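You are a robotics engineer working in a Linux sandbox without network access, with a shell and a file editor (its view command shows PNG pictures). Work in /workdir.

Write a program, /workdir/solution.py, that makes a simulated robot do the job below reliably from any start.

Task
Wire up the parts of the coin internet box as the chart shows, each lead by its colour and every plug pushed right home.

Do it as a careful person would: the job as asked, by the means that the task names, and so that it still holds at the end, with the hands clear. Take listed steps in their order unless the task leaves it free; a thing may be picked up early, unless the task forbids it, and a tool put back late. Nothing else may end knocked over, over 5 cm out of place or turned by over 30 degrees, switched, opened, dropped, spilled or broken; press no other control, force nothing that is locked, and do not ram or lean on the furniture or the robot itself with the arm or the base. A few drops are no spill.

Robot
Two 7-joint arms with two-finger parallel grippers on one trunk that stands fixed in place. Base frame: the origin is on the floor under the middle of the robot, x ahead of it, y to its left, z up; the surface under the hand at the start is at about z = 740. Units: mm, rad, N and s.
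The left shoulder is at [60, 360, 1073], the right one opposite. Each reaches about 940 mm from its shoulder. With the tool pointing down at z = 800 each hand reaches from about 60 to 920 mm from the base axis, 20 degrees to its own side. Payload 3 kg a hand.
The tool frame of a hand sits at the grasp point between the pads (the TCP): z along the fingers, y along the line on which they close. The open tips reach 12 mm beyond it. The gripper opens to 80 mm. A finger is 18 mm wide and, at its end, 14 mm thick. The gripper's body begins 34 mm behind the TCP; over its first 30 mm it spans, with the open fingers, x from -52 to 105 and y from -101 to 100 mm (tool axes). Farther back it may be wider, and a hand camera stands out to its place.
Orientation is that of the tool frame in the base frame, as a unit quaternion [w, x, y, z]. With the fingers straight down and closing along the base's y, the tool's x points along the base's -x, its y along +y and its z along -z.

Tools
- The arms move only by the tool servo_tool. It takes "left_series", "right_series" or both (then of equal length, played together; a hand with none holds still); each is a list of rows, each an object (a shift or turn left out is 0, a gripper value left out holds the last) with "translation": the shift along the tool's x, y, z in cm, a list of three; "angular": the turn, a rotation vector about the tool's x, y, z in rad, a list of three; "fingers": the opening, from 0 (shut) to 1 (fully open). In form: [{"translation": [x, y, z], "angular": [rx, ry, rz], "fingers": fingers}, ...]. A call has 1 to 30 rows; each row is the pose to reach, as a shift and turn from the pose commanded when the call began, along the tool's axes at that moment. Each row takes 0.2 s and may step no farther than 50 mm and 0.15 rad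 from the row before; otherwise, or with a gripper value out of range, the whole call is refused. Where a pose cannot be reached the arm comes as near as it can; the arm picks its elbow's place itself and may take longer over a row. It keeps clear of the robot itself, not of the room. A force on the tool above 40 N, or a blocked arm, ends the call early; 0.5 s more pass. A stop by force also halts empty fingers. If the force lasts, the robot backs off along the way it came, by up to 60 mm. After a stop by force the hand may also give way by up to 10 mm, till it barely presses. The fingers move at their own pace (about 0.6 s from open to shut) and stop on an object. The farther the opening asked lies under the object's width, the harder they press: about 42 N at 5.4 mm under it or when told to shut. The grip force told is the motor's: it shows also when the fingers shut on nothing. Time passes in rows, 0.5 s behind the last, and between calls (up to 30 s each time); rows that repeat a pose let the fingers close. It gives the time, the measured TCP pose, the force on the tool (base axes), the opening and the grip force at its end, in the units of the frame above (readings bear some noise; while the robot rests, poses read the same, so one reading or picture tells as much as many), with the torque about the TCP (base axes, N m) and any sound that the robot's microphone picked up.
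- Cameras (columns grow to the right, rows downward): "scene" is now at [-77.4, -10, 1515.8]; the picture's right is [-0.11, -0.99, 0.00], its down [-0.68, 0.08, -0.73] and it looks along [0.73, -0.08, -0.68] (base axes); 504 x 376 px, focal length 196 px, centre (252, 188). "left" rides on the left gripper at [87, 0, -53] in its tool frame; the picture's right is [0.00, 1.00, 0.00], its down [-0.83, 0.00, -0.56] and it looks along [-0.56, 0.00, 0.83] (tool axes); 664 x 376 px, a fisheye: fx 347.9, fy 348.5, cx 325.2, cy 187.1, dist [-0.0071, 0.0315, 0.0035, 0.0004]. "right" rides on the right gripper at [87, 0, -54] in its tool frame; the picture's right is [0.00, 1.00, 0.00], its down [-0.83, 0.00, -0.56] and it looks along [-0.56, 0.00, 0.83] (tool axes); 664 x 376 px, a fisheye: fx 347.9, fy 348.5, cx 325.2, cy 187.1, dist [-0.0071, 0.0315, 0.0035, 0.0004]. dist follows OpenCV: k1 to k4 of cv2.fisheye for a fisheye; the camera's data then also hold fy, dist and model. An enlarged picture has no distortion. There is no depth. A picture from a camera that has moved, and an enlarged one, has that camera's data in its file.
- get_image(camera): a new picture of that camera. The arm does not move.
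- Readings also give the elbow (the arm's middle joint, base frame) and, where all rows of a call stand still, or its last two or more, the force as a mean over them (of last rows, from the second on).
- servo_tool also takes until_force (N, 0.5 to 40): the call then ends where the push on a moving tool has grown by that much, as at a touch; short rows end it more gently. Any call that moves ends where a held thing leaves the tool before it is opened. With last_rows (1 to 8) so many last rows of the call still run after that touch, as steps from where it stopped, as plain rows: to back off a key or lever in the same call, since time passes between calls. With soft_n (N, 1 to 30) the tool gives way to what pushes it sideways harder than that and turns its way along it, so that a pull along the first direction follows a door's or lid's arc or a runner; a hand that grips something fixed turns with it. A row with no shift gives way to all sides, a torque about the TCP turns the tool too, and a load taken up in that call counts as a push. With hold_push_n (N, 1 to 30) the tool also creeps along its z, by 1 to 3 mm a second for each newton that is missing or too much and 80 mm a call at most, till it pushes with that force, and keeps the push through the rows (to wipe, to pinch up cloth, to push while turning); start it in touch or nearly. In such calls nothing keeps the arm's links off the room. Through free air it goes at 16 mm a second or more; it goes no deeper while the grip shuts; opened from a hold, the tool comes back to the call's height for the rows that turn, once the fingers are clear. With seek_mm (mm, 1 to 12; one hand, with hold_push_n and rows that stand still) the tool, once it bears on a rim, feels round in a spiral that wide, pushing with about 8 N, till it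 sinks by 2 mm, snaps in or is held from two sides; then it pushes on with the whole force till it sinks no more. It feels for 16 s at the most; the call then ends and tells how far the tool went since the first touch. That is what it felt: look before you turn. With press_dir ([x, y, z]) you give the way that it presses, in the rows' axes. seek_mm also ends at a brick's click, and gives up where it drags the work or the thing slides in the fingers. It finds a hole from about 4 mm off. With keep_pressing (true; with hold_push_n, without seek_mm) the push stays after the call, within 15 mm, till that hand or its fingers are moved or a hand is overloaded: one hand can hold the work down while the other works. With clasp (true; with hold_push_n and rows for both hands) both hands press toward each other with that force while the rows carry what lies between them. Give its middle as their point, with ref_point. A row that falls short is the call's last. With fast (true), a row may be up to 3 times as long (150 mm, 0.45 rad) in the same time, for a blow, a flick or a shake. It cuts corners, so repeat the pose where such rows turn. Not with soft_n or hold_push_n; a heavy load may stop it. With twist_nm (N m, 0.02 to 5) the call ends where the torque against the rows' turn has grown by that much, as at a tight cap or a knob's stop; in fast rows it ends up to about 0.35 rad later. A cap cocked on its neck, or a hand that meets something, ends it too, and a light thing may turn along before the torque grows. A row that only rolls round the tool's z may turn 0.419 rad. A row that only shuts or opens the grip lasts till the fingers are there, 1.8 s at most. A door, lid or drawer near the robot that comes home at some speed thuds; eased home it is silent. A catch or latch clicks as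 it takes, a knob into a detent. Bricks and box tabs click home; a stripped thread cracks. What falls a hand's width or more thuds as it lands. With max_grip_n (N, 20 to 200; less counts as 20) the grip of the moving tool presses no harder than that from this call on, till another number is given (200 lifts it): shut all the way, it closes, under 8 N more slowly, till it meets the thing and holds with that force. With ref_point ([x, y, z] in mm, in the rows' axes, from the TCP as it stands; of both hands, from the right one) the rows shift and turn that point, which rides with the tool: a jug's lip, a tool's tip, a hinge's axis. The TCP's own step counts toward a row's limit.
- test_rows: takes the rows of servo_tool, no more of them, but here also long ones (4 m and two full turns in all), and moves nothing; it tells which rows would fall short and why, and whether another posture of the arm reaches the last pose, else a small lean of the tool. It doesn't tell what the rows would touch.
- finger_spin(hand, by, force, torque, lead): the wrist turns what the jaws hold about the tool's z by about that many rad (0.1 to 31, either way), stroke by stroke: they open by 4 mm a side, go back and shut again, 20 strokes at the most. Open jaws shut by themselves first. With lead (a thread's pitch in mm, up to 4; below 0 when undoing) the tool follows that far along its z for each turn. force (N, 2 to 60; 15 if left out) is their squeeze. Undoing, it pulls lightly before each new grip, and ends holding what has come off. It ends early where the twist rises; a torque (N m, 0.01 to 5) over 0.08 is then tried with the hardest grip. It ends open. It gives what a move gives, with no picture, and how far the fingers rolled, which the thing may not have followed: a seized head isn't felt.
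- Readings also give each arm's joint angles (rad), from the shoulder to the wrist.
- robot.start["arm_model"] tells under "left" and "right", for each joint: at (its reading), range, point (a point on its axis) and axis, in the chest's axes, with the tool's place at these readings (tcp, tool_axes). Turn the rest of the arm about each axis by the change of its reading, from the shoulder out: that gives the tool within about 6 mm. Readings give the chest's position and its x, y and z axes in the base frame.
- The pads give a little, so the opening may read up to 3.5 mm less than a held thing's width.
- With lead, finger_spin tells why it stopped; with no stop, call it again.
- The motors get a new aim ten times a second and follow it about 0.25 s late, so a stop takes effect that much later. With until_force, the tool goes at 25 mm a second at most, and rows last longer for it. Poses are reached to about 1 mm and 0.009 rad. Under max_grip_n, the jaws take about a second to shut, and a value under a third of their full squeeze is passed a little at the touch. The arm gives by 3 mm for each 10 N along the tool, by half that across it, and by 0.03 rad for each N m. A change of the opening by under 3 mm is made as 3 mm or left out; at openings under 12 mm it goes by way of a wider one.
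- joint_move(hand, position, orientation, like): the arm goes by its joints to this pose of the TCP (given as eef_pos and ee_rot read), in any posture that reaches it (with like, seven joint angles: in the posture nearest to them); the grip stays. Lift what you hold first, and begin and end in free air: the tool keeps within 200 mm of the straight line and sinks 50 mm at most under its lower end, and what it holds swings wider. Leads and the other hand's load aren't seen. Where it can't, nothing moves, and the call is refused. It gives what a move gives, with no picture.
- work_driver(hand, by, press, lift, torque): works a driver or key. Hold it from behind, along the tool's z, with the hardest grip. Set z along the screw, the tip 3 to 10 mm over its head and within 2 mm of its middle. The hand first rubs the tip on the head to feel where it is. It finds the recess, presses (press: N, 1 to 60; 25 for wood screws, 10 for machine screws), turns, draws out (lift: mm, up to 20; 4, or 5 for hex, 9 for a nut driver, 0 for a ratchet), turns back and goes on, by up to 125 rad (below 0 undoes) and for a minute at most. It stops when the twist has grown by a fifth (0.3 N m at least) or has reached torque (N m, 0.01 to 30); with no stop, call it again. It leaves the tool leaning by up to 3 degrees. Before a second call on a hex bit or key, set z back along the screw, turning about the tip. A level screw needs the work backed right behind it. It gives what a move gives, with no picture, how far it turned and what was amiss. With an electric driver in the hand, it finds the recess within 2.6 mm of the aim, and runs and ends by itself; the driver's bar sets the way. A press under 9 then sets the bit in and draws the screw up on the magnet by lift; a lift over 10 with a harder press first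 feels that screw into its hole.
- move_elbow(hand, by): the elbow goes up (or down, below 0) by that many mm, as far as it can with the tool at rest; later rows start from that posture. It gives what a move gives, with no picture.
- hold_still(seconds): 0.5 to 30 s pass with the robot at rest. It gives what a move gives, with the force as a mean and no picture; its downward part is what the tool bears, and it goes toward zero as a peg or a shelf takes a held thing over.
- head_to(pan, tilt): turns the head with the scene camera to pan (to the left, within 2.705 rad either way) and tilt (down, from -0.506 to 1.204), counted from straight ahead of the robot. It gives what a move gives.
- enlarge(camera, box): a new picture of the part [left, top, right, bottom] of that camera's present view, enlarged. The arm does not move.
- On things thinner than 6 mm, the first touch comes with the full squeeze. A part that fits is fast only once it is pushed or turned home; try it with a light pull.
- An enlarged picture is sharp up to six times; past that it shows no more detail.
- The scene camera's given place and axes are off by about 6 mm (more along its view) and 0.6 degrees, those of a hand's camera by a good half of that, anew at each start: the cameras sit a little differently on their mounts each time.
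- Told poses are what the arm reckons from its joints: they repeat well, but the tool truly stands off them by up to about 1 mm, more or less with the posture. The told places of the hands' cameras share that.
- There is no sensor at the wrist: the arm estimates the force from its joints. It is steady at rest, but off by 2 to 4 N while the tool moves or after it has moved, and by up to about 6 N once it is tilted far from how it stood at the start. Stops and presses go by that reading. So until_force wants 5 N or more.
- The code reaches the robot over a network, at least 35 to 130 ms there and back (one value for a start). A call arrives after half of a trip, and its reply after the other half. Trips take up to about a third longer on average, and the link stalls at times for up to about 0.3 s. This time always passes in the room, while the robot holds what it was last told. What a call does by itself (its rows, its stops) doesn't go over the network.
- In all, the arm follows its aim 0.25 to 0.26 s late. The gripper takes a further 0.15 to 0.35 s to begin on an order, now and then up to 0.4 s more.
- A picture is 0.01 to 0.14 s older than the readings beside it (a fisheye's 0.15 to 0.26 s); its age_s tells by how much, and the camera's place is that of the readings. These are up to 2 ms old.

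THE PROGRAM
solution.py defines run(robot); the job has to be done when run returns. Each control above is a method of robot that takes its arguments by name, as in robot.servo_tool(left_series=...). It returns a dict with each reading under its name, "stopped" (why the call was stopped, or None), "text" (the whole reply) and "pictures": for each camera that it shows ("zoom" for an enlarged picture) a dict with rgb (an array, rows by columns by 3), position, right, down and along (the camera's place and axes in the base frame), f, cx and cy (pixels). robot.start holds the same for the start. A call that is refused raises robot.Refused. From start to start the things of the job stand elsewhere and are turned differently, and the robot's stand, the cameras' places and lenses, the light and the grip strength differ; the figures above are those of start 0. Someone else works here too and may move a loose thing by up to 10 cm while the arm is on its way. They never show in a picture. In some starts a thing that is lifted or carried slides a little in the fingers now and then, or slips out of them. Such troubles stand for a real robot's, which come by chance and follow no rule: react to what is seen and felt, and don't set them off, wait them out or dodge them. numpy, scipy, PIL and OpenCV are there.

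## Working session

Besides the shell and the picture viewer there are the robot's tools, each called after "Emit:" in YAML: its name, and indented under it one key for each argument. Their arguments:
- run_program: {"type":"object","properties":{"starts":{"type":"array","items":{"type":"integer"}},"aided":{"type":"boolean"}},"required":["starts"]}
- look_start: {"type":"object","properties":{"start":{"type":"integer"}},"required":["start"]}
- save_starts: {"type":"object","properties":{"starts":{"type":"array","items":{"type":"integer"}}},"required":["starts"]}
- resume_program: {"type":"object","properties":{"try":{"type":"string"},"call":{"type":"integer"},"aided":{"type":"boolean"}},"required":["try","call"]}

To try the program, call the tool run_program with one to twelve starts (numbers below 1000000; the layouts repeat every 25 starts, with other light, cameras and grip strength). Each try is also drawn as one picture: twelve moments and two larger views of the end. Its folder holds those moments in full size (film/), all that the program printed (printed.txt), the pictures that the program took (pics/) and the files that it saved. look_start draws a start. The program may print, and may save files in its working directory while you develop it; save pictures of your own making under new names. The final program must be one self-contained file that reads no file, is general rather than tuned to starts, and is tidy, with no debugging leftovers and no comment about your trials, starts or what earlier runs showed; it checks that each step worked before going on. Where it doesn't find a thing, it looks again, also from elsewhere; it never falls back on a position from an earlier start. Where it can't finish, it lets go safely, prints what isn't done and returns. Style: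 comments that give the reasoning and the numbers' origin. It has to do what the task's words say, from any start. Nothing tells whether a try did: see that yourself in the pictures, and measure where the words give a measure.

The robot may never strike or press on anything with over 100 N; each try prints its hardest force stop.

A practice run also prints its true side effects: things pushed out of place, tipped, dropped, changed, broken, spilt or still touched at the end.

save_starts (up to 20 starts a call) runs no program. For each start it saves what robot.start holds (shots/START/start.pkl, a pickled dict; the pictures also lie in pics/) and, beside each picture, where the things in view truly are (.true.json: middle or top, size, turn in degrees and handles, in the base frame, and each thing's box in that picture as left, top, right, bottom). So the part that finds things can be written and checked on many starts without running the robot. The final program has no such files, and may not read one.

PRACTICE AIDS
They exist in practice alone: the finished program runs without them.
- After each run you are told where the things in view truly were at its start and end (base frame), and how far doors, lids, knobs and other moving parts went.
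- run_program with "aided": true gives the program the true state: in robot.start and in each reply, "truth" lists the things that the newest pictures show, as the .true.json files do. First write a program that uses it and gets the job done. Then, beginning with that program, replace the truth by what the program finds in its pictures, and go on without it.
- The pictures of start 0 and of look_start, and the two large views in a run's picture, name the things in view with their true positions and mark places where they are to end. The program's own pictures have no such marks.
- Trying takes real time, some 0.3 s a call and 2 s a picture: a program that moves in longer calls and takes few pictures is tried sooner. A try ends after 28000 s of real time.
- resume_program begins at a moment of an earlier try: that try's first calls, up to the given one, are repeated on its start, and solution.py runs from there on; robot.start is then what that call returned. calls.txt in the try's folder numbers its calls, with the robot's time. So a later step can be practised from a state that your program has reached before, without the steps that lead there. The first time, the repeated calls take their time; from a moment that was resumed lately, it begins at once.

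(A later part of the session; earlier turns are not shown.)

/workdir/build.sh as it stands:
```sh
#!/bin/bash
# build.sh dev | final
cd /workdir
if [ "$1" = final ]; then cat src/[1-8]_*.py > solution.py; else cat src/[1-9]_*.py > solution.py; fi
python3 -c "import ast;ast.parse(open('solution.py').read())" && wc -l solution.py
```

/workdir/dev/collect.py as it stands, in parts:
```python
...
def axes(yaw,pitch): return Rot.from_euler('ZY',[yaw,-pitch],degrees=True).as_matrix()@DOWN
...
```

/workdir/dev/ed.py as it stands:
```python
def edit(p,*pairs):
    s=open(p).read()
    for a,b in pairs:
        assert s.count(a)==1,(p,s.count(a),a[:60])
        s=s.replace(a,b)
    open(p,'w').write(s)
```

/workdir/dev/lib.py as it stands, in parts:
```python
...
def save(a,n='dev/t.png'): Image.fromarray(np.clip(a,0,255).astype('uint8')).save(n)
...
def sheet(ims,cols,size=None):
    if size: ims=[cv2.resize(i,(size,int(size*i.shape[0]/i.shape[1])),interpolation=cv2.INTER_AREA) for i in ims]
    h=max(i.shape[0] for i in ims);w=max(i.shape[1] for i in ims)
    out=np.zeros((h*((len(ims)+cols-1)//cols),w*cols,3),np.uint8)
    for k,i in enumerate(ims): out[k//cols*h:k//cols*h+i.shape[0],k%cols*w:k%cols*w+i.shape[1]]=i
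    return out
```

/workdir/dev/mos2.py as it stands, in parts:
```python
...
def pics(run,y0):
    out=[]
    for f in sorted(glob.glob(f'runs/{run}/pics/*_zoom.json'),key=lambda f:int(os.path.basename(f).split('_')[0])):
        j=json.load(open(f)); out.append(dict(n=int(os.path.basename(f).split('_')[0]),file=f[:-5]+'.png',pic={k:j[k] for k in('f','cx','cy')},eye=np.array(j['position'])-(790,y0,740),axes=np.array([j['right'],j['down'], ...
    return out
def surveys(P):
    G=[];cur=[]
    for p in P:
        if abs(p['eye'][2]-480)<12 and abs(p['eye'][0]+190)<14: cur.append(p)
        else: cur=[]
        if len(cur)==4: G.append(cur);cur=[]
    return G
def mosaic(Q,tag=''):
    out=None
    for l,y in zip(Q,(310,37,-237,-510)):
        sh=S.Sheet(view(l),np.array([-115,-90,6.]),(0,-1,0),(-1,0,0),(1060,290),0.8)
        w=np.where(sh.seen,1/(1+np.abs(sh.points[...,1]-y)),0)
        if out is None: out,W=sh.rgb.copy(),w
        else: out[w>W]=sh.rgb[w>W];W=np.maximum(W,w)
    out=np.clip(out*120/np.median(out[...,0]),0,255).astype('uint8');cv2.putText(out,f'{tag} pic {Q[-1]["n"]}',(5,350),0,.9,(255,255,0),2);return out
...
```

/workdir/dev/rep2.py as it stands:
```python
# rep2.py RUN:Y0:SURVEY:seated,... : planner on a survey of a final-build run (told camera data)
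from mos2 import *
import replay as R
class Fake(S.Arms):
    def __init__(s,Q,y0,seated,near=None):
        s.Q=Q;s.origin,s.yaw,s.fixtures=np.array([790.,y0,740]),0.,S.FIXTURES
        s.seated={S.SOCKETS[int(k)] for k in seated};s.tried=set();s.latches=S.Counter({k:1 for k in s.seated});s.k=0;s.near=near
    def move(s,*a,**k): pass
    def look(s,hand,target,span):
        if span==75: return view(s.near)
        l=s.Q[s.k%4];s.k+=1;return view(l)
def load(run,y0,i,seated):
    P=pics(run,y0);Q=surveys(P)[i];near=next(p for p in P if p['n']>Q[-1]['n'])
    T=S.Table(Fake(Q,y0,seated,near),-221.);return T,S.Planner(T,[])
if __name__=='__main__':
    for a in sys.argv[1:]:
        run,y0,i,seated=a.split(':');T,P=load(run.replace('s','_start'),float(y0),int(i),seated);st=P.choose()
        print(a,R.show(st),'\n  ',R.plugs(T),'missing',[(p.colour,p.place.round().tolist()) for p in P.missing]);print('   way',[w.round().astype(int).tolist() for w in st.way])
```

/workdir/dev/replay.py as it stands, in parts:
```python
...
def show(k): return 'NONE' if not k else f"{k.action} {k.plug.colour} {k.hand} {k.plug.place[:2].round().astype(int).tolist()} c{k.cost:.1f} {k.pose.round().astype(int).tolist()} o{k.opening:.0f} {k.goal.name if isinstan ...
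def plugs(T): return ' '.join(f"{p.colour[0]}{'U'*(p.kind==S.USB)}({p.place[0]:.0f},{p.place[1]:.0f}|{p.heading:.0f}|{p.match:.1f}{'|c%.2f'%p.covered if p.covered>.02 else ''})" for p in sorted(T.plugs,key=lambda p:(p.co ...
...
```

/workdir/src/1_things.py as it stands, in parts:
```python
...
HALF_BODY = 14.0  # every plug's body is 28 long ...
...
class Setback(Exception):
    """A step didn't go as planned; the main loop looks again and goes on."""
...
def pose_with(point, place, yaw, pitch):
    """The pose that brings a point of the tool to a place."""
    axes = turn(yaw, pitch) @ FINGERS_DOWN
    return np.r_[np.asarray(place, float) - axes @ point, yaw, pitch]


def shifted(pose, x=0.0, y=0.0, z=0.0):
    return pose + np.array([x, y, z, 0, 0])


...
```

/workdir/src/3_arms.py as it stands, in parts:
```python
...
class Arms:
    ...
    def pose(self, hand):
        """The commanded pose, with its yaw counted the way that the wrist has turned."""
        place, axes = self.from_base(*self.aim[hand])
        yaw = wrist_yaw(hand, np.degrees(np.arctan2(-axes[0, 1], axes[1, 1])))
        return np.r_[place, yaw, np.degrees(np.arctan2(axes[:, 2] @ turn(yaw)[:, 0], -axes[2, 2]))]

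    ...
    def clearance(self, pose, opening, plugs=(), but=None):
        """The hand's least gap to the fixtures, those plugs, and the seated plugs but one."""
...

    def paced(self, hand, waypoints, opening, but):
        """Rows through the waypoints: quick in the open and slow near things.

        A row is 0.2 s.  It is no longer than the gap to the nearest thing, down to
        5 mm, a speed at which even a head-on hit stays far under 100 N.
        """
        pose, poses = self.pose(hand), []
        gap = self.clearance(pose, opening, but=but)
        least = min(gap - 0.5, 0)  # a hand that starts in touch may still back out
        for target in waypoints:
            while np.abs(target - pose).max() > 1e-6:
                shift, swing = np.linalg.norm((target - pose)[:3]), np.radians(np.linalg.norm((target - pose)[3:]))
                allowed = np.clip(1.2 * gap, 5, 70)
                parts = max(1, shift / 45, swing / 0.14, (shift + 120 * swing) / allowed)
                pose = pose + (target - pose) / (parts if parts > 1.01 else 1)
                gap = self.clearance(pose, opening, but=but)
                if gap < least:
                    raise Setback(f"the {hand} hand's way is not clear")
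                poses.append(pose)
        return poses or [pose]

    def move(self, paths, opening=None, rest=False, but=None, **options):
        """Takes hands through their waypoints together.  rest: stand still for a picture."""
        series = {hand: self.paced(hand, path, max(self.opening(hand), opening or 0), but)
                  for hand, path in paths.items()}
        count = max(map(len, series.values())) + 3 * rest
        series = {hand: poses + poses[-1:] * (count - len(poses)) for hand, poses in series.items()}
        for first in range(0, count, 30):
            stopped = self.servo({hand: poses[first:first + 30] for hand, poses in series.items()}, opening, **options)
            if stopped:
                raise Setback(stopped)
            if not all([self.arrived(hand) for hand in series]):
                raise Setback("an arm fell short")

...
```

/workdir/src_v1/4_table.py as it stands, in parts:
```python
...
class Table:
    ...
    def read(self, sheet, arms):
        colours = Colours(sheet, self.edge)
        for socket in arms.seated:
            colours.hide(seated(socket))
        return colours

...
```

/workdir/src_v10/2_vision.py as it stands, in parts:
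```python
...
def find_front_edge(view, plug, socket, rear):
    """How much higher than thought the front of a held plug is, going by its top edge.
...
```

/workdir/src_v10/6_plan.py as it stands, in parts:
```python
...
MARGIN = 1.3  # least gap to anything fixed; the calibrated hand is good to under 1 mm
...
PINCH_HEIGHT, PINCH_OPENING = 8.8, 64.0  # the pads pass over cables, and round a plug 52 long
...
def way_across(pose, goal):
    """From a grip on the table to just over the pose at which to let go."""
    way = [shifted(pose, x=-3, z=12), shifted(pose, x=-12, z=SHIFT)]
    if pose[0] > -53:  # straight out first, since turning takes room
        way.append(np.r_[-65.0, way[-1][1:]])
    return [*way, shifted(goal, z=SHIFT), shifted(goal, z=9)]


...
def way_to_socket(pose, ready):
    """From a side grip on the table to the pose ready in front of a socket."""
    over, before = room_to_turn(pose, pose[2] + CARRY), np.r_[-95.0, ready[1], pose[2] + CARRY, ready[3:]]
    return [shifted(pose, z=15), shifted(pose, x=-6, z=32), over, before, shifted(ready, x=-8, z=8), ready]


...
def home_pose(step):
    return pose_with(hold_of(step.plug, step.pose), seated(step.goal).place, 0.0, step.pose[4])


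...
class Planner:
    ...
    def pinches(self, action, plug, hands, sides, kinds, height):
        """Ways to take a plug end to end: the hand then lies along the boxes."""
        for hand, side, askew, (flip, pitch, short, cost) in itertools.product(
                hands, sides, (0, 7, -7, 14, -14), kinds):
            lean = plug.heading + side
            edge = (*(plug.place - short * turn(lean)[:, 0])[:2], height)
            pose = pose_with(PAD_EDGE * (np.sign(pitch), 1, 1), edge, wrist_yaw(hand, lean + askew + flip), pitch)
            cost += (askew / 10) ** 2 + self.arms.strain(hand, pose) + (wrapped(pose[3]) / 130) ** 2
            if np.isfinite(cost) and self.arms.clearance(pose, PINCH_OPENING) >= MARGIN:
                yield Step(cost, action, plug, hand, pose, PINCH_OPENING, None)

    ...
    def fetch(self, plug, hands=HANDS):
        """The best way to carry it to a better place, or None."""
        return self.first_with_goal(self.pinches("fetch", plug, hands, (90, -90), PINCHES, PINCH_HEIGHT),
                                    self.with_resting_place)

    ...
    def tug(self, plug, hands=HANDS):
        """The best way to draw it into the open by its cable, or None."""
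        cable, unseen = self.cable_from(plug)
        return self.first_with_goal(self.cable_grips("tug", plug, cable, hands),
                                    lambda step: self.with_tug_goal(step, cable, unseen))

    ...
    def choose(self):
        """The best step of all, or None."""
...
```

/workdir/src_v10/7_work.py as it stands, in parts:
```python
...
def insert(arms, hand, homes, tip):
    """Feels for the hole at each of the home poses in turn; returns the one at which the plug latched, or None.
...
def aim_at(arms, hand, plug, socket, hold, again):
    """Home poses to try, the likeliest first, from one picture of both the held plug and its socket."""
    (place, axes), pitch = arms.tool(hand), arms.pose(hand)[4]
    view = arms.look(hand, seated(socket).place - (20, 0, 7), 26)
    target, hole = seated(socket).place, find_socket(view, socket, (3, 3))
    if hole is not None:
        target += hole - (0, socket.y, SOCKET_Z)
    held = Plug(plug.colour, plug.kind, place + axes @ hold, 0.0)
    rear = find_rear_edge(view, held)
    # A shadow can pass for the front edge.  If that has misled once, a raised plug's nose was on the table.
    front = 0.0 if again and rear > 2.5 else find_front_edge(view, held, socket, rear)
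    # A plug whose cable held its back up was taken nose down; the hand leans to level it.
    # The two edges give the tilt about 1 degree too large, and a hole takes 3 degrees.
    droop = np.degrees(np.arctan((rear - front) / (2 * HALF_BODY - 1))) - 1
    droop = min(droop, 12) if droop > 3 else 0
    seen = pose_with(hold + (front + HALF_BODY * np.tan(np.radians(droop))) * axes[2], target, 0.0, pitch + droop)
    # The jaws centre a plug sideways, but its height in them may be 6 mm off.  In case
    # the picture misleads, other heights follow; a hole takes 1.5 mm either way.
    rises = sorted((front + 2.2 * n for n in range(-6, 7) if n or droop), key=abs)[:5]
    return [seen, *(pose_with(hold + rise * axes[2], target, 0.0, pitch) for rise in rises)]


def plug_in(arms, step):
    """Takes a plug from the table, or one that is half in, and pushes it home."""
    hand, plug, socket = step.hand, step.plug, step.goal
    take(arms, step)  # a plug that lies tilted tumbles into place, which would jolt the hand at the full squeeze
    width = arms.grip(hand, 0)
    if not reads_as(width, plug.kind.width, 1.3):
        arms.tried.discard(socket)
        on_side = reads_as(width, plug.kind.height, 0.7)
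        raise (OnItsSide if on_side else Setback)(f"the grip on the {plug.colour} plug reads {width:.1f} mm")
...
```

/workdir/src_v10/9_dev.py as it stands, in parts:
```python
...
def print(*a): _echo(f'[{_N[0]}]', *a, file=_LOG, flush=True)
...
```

```bash
cd /workdir && python3 - <<'EOF'
s=open('src/7_work.py').read()
a=s.index('    # A shadow can pass for the front edge.  If that has misled once');b=s.index('def plug_in(arms, step)')
s=s[:a]+'''
    def home_for(front, back):
        # A plug whose cable held its back up was taken nose down; the hand leans to level it.
        # The two edges give the tilt about 1 degree too large, and a hole takes 3 degrees.
        droop = np.degrees(np.arctan((back - front) / (2 * HALF_BODY - 1))) - 1
        droop = min(droop, 12) if droop > 3 else 0
        return pose_with(hold + (front + HALF_BODY * np.tan(np.radians(droop))) * axes[2], target, 0.0, pitch + droop)

    # A shadow can pass for the front edge.  If that has misled once, try it from the table's height
    # to the back's.  The tip moves 1.4 times as far as the edge, and a hole takes 1.5 mm either way.
    if again and rear > 2.5:
        return [home_for(front, rear) for front in np.arange(0, rear + 3, 1.8)]
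    # The jaws centre a plug sideways, but its height in them may be 6 mm off.
    # In case the picture misleads, other heights follow.
    front = find_front_edge(view, held, socket, rear)
    seen = home_for(front, rear)
    rises = sorted((front + 2.2 * n for n in range(-6, 7) if n or seen[4] > pitch), key=abs)[:5]
    return [seen, *(home_for(rise, rise) for rise in rises)]


'''+s[b:]
open('src/7_work.py','w').write(s)
EOF
grep -n "def aim_at" -A32 src/7_work.py; cat src/4_table.py | sed -n 1,75p
```

```text
150:def aim_at(arms, hand, plug, socket, hold, again):
151-    """Home poses to try, the likeliest first, from one picture of both the held plug and its socket."""
152-    (place, axes), pitch = arms.tool(hand), arms.pose(hand)[4]
153-    view = arms.look(hand, seated(socket).place - (20, 0, 7), 26)
154-    target, hole = seated(socket).place, find_socket(view, socket, (3, 3))
155-    if hole is not None:
156-        target += hole - (0, socket.y, SOCKET_Z)
157-    held = Plug(plug.colour, plug.kind, place + axes @ hold, 0.0)
158-    rear = find_rear_edge(view, held)
159-
160-    def home_for(front, back):
161-        # A plug whose cable held its back up was taken nose down; the hand leans to level it.
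162-        # The two edges give the tilt about 1 degree too large, and a hole takes 3 degrees.
163-        droop = np.degrees(np.arctan((back - front) / (2 * HALF_BODY - 1))) - 1
164-        droop = min(droop, 12) if droop > 3 else 0
165-        return pose_with(hold + (front + HALF_BODY * np.tan(np.radians(droop))) * axes[2], target, 0.0, pitch + droop)
166-
167-    # A shadow can pass for the front edge.  If that has misled once, try it from the table's height
168-    # to the back's.  The tip moves 1.4 times as far as the edge, and a hole takes 1.5 mm either way.
169-    if again and rear > 2.5:
170-        return [home_for(front, rear) for front in np.arange(0, rear + 3, 1.8)]
171-    # The jaws centre a plug sideways, but its height in them may be 6 mm off.
172-    # In case the picture misleads, other heights follow.
173-    front = find_front_edge(view, held, socket, rear)
174-    seen = home_for(front, rear)
175-    rises = sorted((front + 2.2 * n for n in range(-6, 7) if n or seen[4] > pitch), key=abs)[:5]
176-    return [seen, *(home_for(rise, rise) for rise in rises)]
177-
178-
179-def plug_in(arms, step):
180-    """Takes a plug from the table, or one that is half in, and pushes it home."""
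181-    hand, plug, socket = step.hand, step.plug, step.goal
182-    take(arms, step)  # a plug that lies tilted tumbles into place, which would jolt the hand at the full squeeze

# -------------------------------------------------------- looking at the table

MAP_CORNER = np.array([-700.0, -290.0])  # y and x of the first cell of the 1 mm cable maps
MAP_SHAPE = (300, 1200)
# Four overlapping pictures cover all that the leads can reach beside the board.
SURVEY = {"left": (310, 37), "right": (-237, -510)}
BY_CABLE = ("tug", "haul")  # the steps that take a cable rather than a plug
STRIDE = 6.0  # between the points of a traced cable


def survey_pose(hand, back=0.0):
    """The camera 480 over the table and looking almost straight down, or set back from there."""
    return camera_at((-190 - back, np.mean(SURVEY[hand]), 480 - back), -20 + back / 8)


def table_sheet(view, middle, size):
    """Drawn on the level of a lying plug's axis."""
    return Sheet(view, np.array([middle[0], middle[1], 6.0]), (0, 1, 0), (1, 0, 0), size, 0.5)


def overlook(arms):
    return [table_sheet(arms.look(hand, (-125, y, 6), 185), (-135, y), (364, 300))
            for hand in HANDS for y in SURVEY[hand]]


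def find_table_edge(sheet):
    """The x at which the wood gives way to the grey floor."""
    x = sheet.points[:, 0, 0]
    red, _, blue = np.log(np.median(sheet.rgb, 1) + 8).T
    warmth = red - blue
    floor = (warmth < np.median(warmth[(x > -130) & (x < -30)]) - 0.2) & (x < -130)
    floor = np.convolve(floor, np.ones(30), "full")[:len(x)] == 30  # 15 mm of it, more than any cable
    return x[floor].max() if floor.any() else x[0]


def cells(points):
    """Indices into a cable map."""
    index = np.round(np.asarray(points)[..., 1::-1] - MAP_CORNER).astype(int)
    return np.clip(index[..., 1], 0, MAP_SHAPE[0] - 1), np.clip(index[..., 0], 0, MAP_SHAPE[1] - 1)


def distances_to(mask):
    return cv2.distanceTransform((~mask).astype(np.uint8), cv2.DIST_L2, 3)


class Table:
    """What the hands see from their survey poses.

    plugs lie loose, half_in stand in a socket without being right home, and the
    open sockets are empty.  cables holds a map for each tint.
    """

    def __init__(self, arms, edge=None):
        self.arms = arms
        sheets = overlook(arms)
        self.edge = np.median([find_table_edge(sheet) for sheet in sheets]) if edge is None else edge
        layers = [Colours(sheet, self.edge) for sheet in sheets]
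        self.eyes = [sheet.eye for sheet in sheets]
        self.half_in = self.check_sockets(layers)
        self.open = [socket for socket in SOCKETS if socket not in arms.seated and socket not in self.half_in]
        found = [plug for colours in layers for plug in self.candidates(colours)]
        self.plugs = sort_out(found, self.open)
        if len(self.plugs) < len(self.open):  # look again, from another side
            arms.move({hand: [survey_pose(hand, back=110)] for hand in HANDS}, rest=True)
            for sheet in overlook(arms):
                found += self.candidates(Colours(sheet, self.edge))
            self.plugs = sort_out(found, self.open)
        self.lying_on = functools.cache(self.lying_on)
        self.cables = {name: np.zeros(MAP_SHAPE, bool) for name in layers[0].share}
        self.map_cables(layers)

    def check_sockets(self, layers):
        """Strikes off plugs that have been pulled loose; returns those that are still half in."""
        arms, half_in, all_latched = self.arms, {}, len(self.arms.seated) == len(SOCKETS)
```

```bash
cd /workdir && cat > /tmp/v.py <<'EOF'
import sys; sys.path.insert(0,'dev')
from mos2 import *
P=pics('047_start354',-115)
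print(' '.join(f"{p['n']}:{p['eye'].round().astype(int).tolist()}" for p in P if p['eye'][2]<400 and p['n']>20).replace(', ',','))
EOF
python3 /tmp/v.py; awk '{printf "%s", ($4=="servo_tool"?"s":$4=="enlarge"?"e":$4=="test_rows"?"|"$1"T":"?")}' runs/047_start354/calls.txt; echo; cat runs/047_start354/printed.txt | cut -c1-90
```

```text
28:[-142,337,303] 51:[-182,-175,302] 74:[-150,-91,302] 86:[-136,-78,50] 107:[-143,-306,303] 118:[-136,-181,49] 136:[-195,-208,302] 147:[-136,-238,49] 166:[-198,-468,302] 177:[-137,-354,50] 196:[-231,-402,302] 206:[-140,-415,49] 223:[-239,9,259] 232:[-161,10,294] 251:[-246,48,279] 261:[-141,80,50] 278:[-233,84,303] 288:[-140,-26,49] 305:[-144,252,302] 324:[-152,60,294] 342:[-188,62,259] 359:[-143,278,303] 375:[-334,359,236] 385:[-146,181,39] 403:[-236,49,279] 422:[-199,62,303] 431:[-139,26,49]
seeeeseseeseeseeseeeesse|25Tsssssssssseeeesse|43Tsssssssssseeeesse|61Tsssssssesssssssssseeeesse|87Tsssssssessssssssseeeesse|112Tsssssssesssssssssseeeesse|138Tsssssssesssssssssseeeesse|164Tsssssssessssssssseeeesseseeeesse|197Tsssssssssseeeesse|215Tsssssssessssssssseeeesse|240Tsssssssessssssssseeeesse|265Tsssssssssseeeesse|283Tssssssssseeeesse|300Tsssssssseeeesse|316Tsssssssseeeesse|332Tsssssssesssssssssseeeesse|358Tsssssssssseeeesse|376Tsssssssessssssssseeee
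Setback: from near by, the grey lead can't be gripped as planned
Setback: stopped in row 5 (right hand): the force on the tool changed by as much as was as
Setback: the left hand's way is not clear
Setback: the left hand's way is not clear
All nine plugs are home.
```

```bash
cd /workdir && cat > /tmp/v.py <<'EOF'
import sys; sys.path.insert(0,'dev')
from rep2 import *
G=surveys(pics('047_start354',-115));print([g[-1]['n'] for g in G])
for i,g in enumerate(G):
    if not 315<g[-1]['n']<345: continue
    T,P=load('047_start354',-115.,i,'1345678');print(R.plugs(T))
    for p in T.plugs:
        if p.place[1]>150: continue
        st=P.plug_in(p)
        if not st: continue
        print(R.show(st));ready=S.shifted(S.home_pose(st),x=-p.kind.tip-8,z=-16);W=[st.pose,*S.way_to_socket(st.pose,ready)]
        for a,b in zip(W,W[1:]): print('  ',b.round().tolist(),round(min(T.arms.clearance(q,14.2) for q in np.linspace(a,b,12)),1))
save(sheet([mosaic(g) for g in G if 315<g[-1]['n']<345],1))
EOF
python3 /tmp/v.py
```

```text
[24, 47, 70, 103, 133, 163, 192, 220, 228, 248, 274, 301, 321, 339, 355, 372, 400, 419, 445]
b(-28,64|-69|0.8|c0.11) b(-138,374|116|1.1)
b(-22,67|-69|0.7|c0.09) b(-140,376|112|1.1)
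```

```bash
cd /workdir && cat > /tmp/v.py <<'EOF'
import sys; sys.path.insert(0,'dev')
from rep2 import *
G=surveys(pics('047_start354',-115))
for i,g in enumerate(G):
    if not 300<g[-1]['n']<360: continue
    T,P=load('047_start354',-115.,i,'1345678');print(g[-1]['n'],R.plugs(T),R.show(P.choose()))
    for p in T.plugs:
        if p.place[1]>150: continue
        for st in (P.fetch(p),P.tug(p)):
            if not st: continue
            print('  ',R.show(st));W=[st.pose,*st.way]
            for o in (st.opening,27 if st.action=='fetch' else 3): print('    ',o,[round(min(T.arms.clearance(q,o) for q in np.linspace(a,b,40)),1) for a,b in zip(W,W[1:])])
save(sheet([mosaic(g) for g in G if 300<g[-1]['n']<360],2,800))
EOF
python3 /tmp/v.py
```

```text
301 b(-11,14|-79|1.1) b(-110,330|96|1.1) fetch blue left [-110, 330] c-2.6 [-110, 330, 23, 6, 25] o64 [-144, 312, 23, -22, 25]
   tug blue left [-11, 14] c8.9 [-102, 264, 13, -42, 0] o24 [-104, 300, 16, -61, 0]
     24.0 [np.float64(1.4), np.float64(4.7), np.float64(1.5), np.float64(1.5)]
     3 [np.float64(1.4), np.float64(4.7), np.float64(1.5), np.float64(1.5)]
321 b(-28,64|-69|0.8|c0.11) b(-138,374|116|1.1) tug blue left [-28, 64] c10.3 [-103, 305, 13, -55, 0] o24 [-120, 348, 16, -68, 0]
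   fetch blue right [-28, 64] c20.7 [-31, 63, 24, 14, 33] o64 [-140, 46, 24, 15, 33]
     64.0 [np.float64(2.1), np.float64(9.2), np.float64(12.4), np.float64(20.8), np.float64(17.8)]
     27 [np.float64(-2.1), np.float64(-2.9), np.float64(-2.4), np.float64(16.3), np.float64(17.8)]
   tug blue left [-28, 64] c10.3 [-103, 305, 13, -55, 0] o24 [-120, 348, 16, -68, 0]
     24.0 [np.float64(1.4), np.float64(11.8), np.float64(14.1), np.float64(13.4)]
     3 [np.float64(1.4), np.float64(11.8), np.float64(14.1), np.float64(13.4)]
339 b(-22,67|-69|0.7|c0.09) b(-140,376|112|1.1) fetch blue left [-22, 67] c9.5 [-25, 66, 24, 7, 33] o64 [-138, 47, 24, 8, 33]
   fetch blue left [-22, 67] c9.5 [-25, 66, 24, 7, 33] o64 [-138, 47, 24, 8, 33]
     64.0 [np.float64(2.3), np.float64(7.9), np.float64(13.3), np.float64(18.1), np.float64(17.8)]
     27 [np.float64(-4.3), np.float64(-4.3), np.float64(-3.3), np.float64(14.4), np.float64(17.8)]
   tug blue left [-22, 67] c9.7 [-101, 296, 13, -55, 0] o24 [-112, 324, 16, -69, 0]
     24.0 [np.float64(1.4), np.float64(3.3), np.float64(8.5), np.float64(8.9)]
     3 [np.float64(1.4), np.float64(3.3), np.float64(8.5), np.float64(8.9)]
355 b(-22,66|-57|0.7|c0.09) b(-139,372|109|1.1) plug in blue left [-139, 372] c3.2 [-137, 363, 18, 85, 31] o43 ANTENNA LAN
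   tug blue left [-22, 66] c5.4 [-116, 311, 13, -62, 0] o24 [-128, 348, 16, -72, 0]
     24.0 [np.float64(1.4), np.float64(12.2), np.float64(14.2), np.float64(13.4)]
     3 [np.float64(1.4), np.float64(12.2), np.float64(14.2), np.float64(13.4)]
```

View /workdir/dev/t.png

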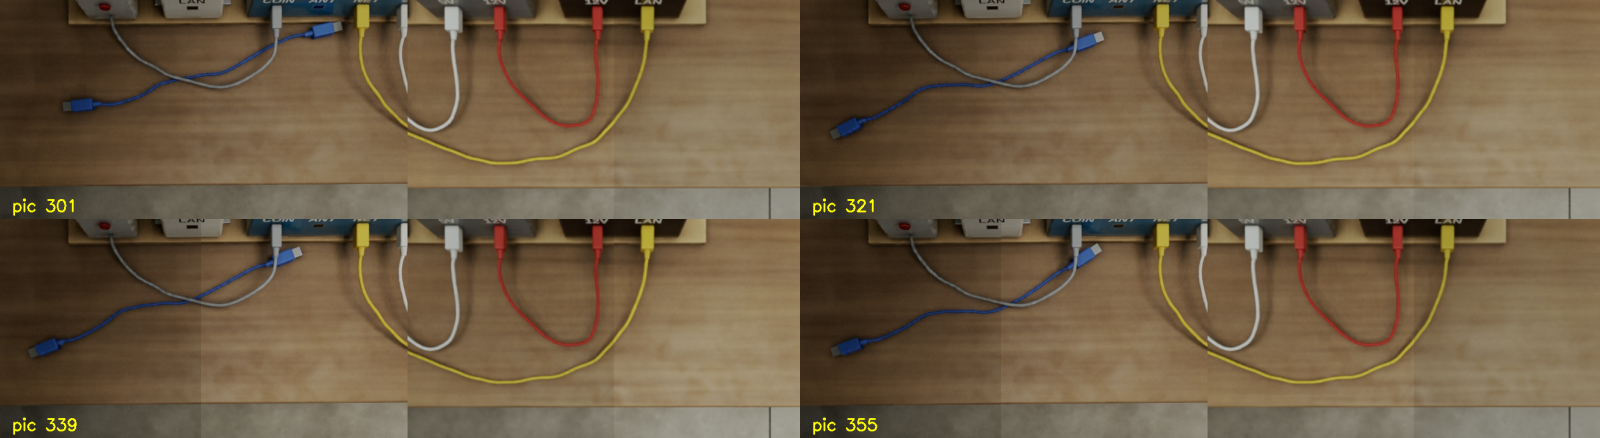

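```bash
cd /workdir && python3 - <<'EOF'
import sys; sys.path.insert(0,'dev')
from ed import edit
edit('src/3_arms.py',
('def paced(self, hand, waypoints, opening, but):\n        """Rows through the waypoints: quick','def paced(self, pose, waypoints, opening, but=None):\n        """Rows from pose through the waypoints: quick'),
('''        pose, poses = self.pose(hand), []
        gap = self.clearance(pose, opening, but=but)
''','''        poses, gap = [], self.clearance(pose, opening, but=but)
'''),
('raise Setback(f"the {hand} hand\'s way is not clear")','raise Setback("a hand\'s way is not clear")'),
('''        return poses or [pose]

''','''        return poses or [pose]

    def is_clear(self, pose, waypoints, opening):
        try:
            return bool(self.paced(pose, waypoints, opening))
        except Setback:
            return False

'''),
('self.paced(hand, path, max(','self.paced(self.pose(hand), path, max('))
edit('src/6_plan.py',
('''            if np.isfinite(cost) and self.arms.clearance(pose, PINCH_OPENING) >= MARGIN:
                yield''','''            # Open, the jaws may straddle a seated plug that they would meet when shut and lifted.
            if (np.isfinite(cost) and self.arms.clearance(pose, PINCH_OPENING) >= MARGIN
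                    and self.arms.is_clear(pose, way_across(pose, pose)[:2], 2 * HALF_BODY)):
                yield'''))
EOF
time python3 /tmp/v.py | grep -v "np.float"; dev/calls.sh 045_start305 600 612 120; dev/calls.sh 045_start305 626 631 120;  dev/calls.sh 045_start305 647 652 120
```

```text
301 b(-11,14|-79|1.1) b(-110,330|96|1.1) fetch blue left [-110, 330] c-2.6 [-110, 330, 23, 6, 25] o64 [-144, 312, 23, -22, 25]
   tug blue left [-11, 14] c8.9 [-102, 264, 13, -42, 0] o24 [-104, 300, 16, -61, 0]
321 b(-28,64|-69|0.8|c0.11) b(-138,374|116|1.1) tug blue left [-28, 64] c10.3 [-103, 305, 13, -55, 0] o24 [-120, 348, 16, -68, 0]
   tug blue left [-28, 64] c10.3 [-103, 305, 13, -55, 0] o24 [-120, 348, 16, -68, 0]
339 b(-22,67|-69|0.7|c0.09) b(-140,376|112|1.1) tug blue left [-22, 67] c9.7 [-101, 296, 13, -55, 0] o24 [-112, 324, 16, -69, 0]
   tug blue left [-22, 67] c9.7 [-101, 296, 13, -55, 0] o24 [-112, 324, 16, -69, 0]
355 b(-22,66|-57|0.7|c0.09) b(-139,372|109|1.1) plug in blue left [-139, 372] c3.2 [-137, 363, 18, 85, 31] o43 ANTENNA LAN
   tug blue left [-22, 66] c5.4 [-116, 311, 13, -62, 0] o24 [-128, 348, 16, -72, 0]
[600] STEP plug in white right [-76,-302] 21 pose [-79,-303,19,21,25] o 28 c 32.4 TIMER 5V
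[602] r 9 [-136.9,-303.7,214.9] F [0.4,1.2,1.2] o 28.1 
[603] r 6 [-79.6,-303.4,34.9] F [0.2,1,0.7] o 28.1 
[604] r 8 {uf: 7} [-79.5,-303.3,20] F [-1.2,1.5,2] o 28.1 
[605] r 1 {mg: 20} [-79.6,-303.2,19.6] F [-1.3,0.6,1.4] o 11.5 
[606] r 1 {mg: 200} [-79.6,-303.2,19.7] F [-1.3,0.5,1.2] o 11.2 
[607] r 14 {uf: 12} [-100.3,-148.5,80.5] F [4.5,-5.9,-1] o 11.2 row 9 : F asked
[607] Setback: stopped in row 9 : asked
[608] r 8 {uf: 18} [-79.8,-300.5,34.5] F [-1.3,1.1,2.3] o 11.2 
[609] r 8 {uf: 7} [-79.7,-301.6,21.3] F [1,0.1,4] o 11.2 
[610] r 1 {mg: 200} [-79.9,-301.7,19.7] F [1.1,0.9,1.7] o 28.1 
[611] r 1 {mg: 200} [-79.9,-301.7,19.9] F [1,0.8,1.7] o 28.1 
[612] r 4 {uf: 12} [-90.2,-301.5,79.8] F [0.8,0.4,0] o 28.1 
[626] r 1 {mg: 20} [-78.9,-290.3,17.3] F [0.3,1.7,1] o 11.2 
[627] r 1 {mg: 200} [-78.9,-290.3,17.3] F [0.1,1.6,1] o 11.2 
[628] r 14 {uf: 12} [-109.6,-227.6,77.9] F [3.5,-4.5,-0.4] o 11.2 row 8 : F asked
[628] Setback: stopped in row 8 : asked
[629] r 6 {uf: 18} [-81.6,-288.6,33.2] F [-1.2,1.7,1] o 11.2 
[630] r 8 {uf: 7} [-81.2,-289.2,18.5] F [0.8,1.9,0.1] o 11.2 
[631] r 1 {mg: 200} [-81.1,-289.2,18.6] F [0.7,1.8,0.1] o 28.1 
[647] r 1 {mg: 20} [-87.7,-284.8,19.8] F [1,-0.6,0.3] o 11.5 
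[648] r 1 {mg: 200} [-87.7,-284.7,19.8] F [1,-0.4,0.3] o 11.2 
[649] r 12 {uf: 12} [-105.4,-202.7,80.2] F [3.8,-4.1,0] o 11.2 row 7 : F asked
[649] Setback: stopped in row 7 : asked
[650] r 5 {uf: 18} [-89.8,-282.3,35.4] F [-0.3,1,1] o 11.2 
[651] r 8 {uf: 7} [-89,-282.7,20.8] F [-0.6,1.3,1.1] o 11.2 
[652] r 1 {mg: 200} [-89,-282.7,20.9] F [-0.5,1.3,1.3] o 40 
real	0m17.172s
user	0m16.898s
sys	0m0.446s
```

```bash
cd /workdir && ./build.sh final && awk 'length>120' solution.py | wc -l && rm -rf src_v11 && cp -r src src_v11
```

```text
2079 solution.py
0
```

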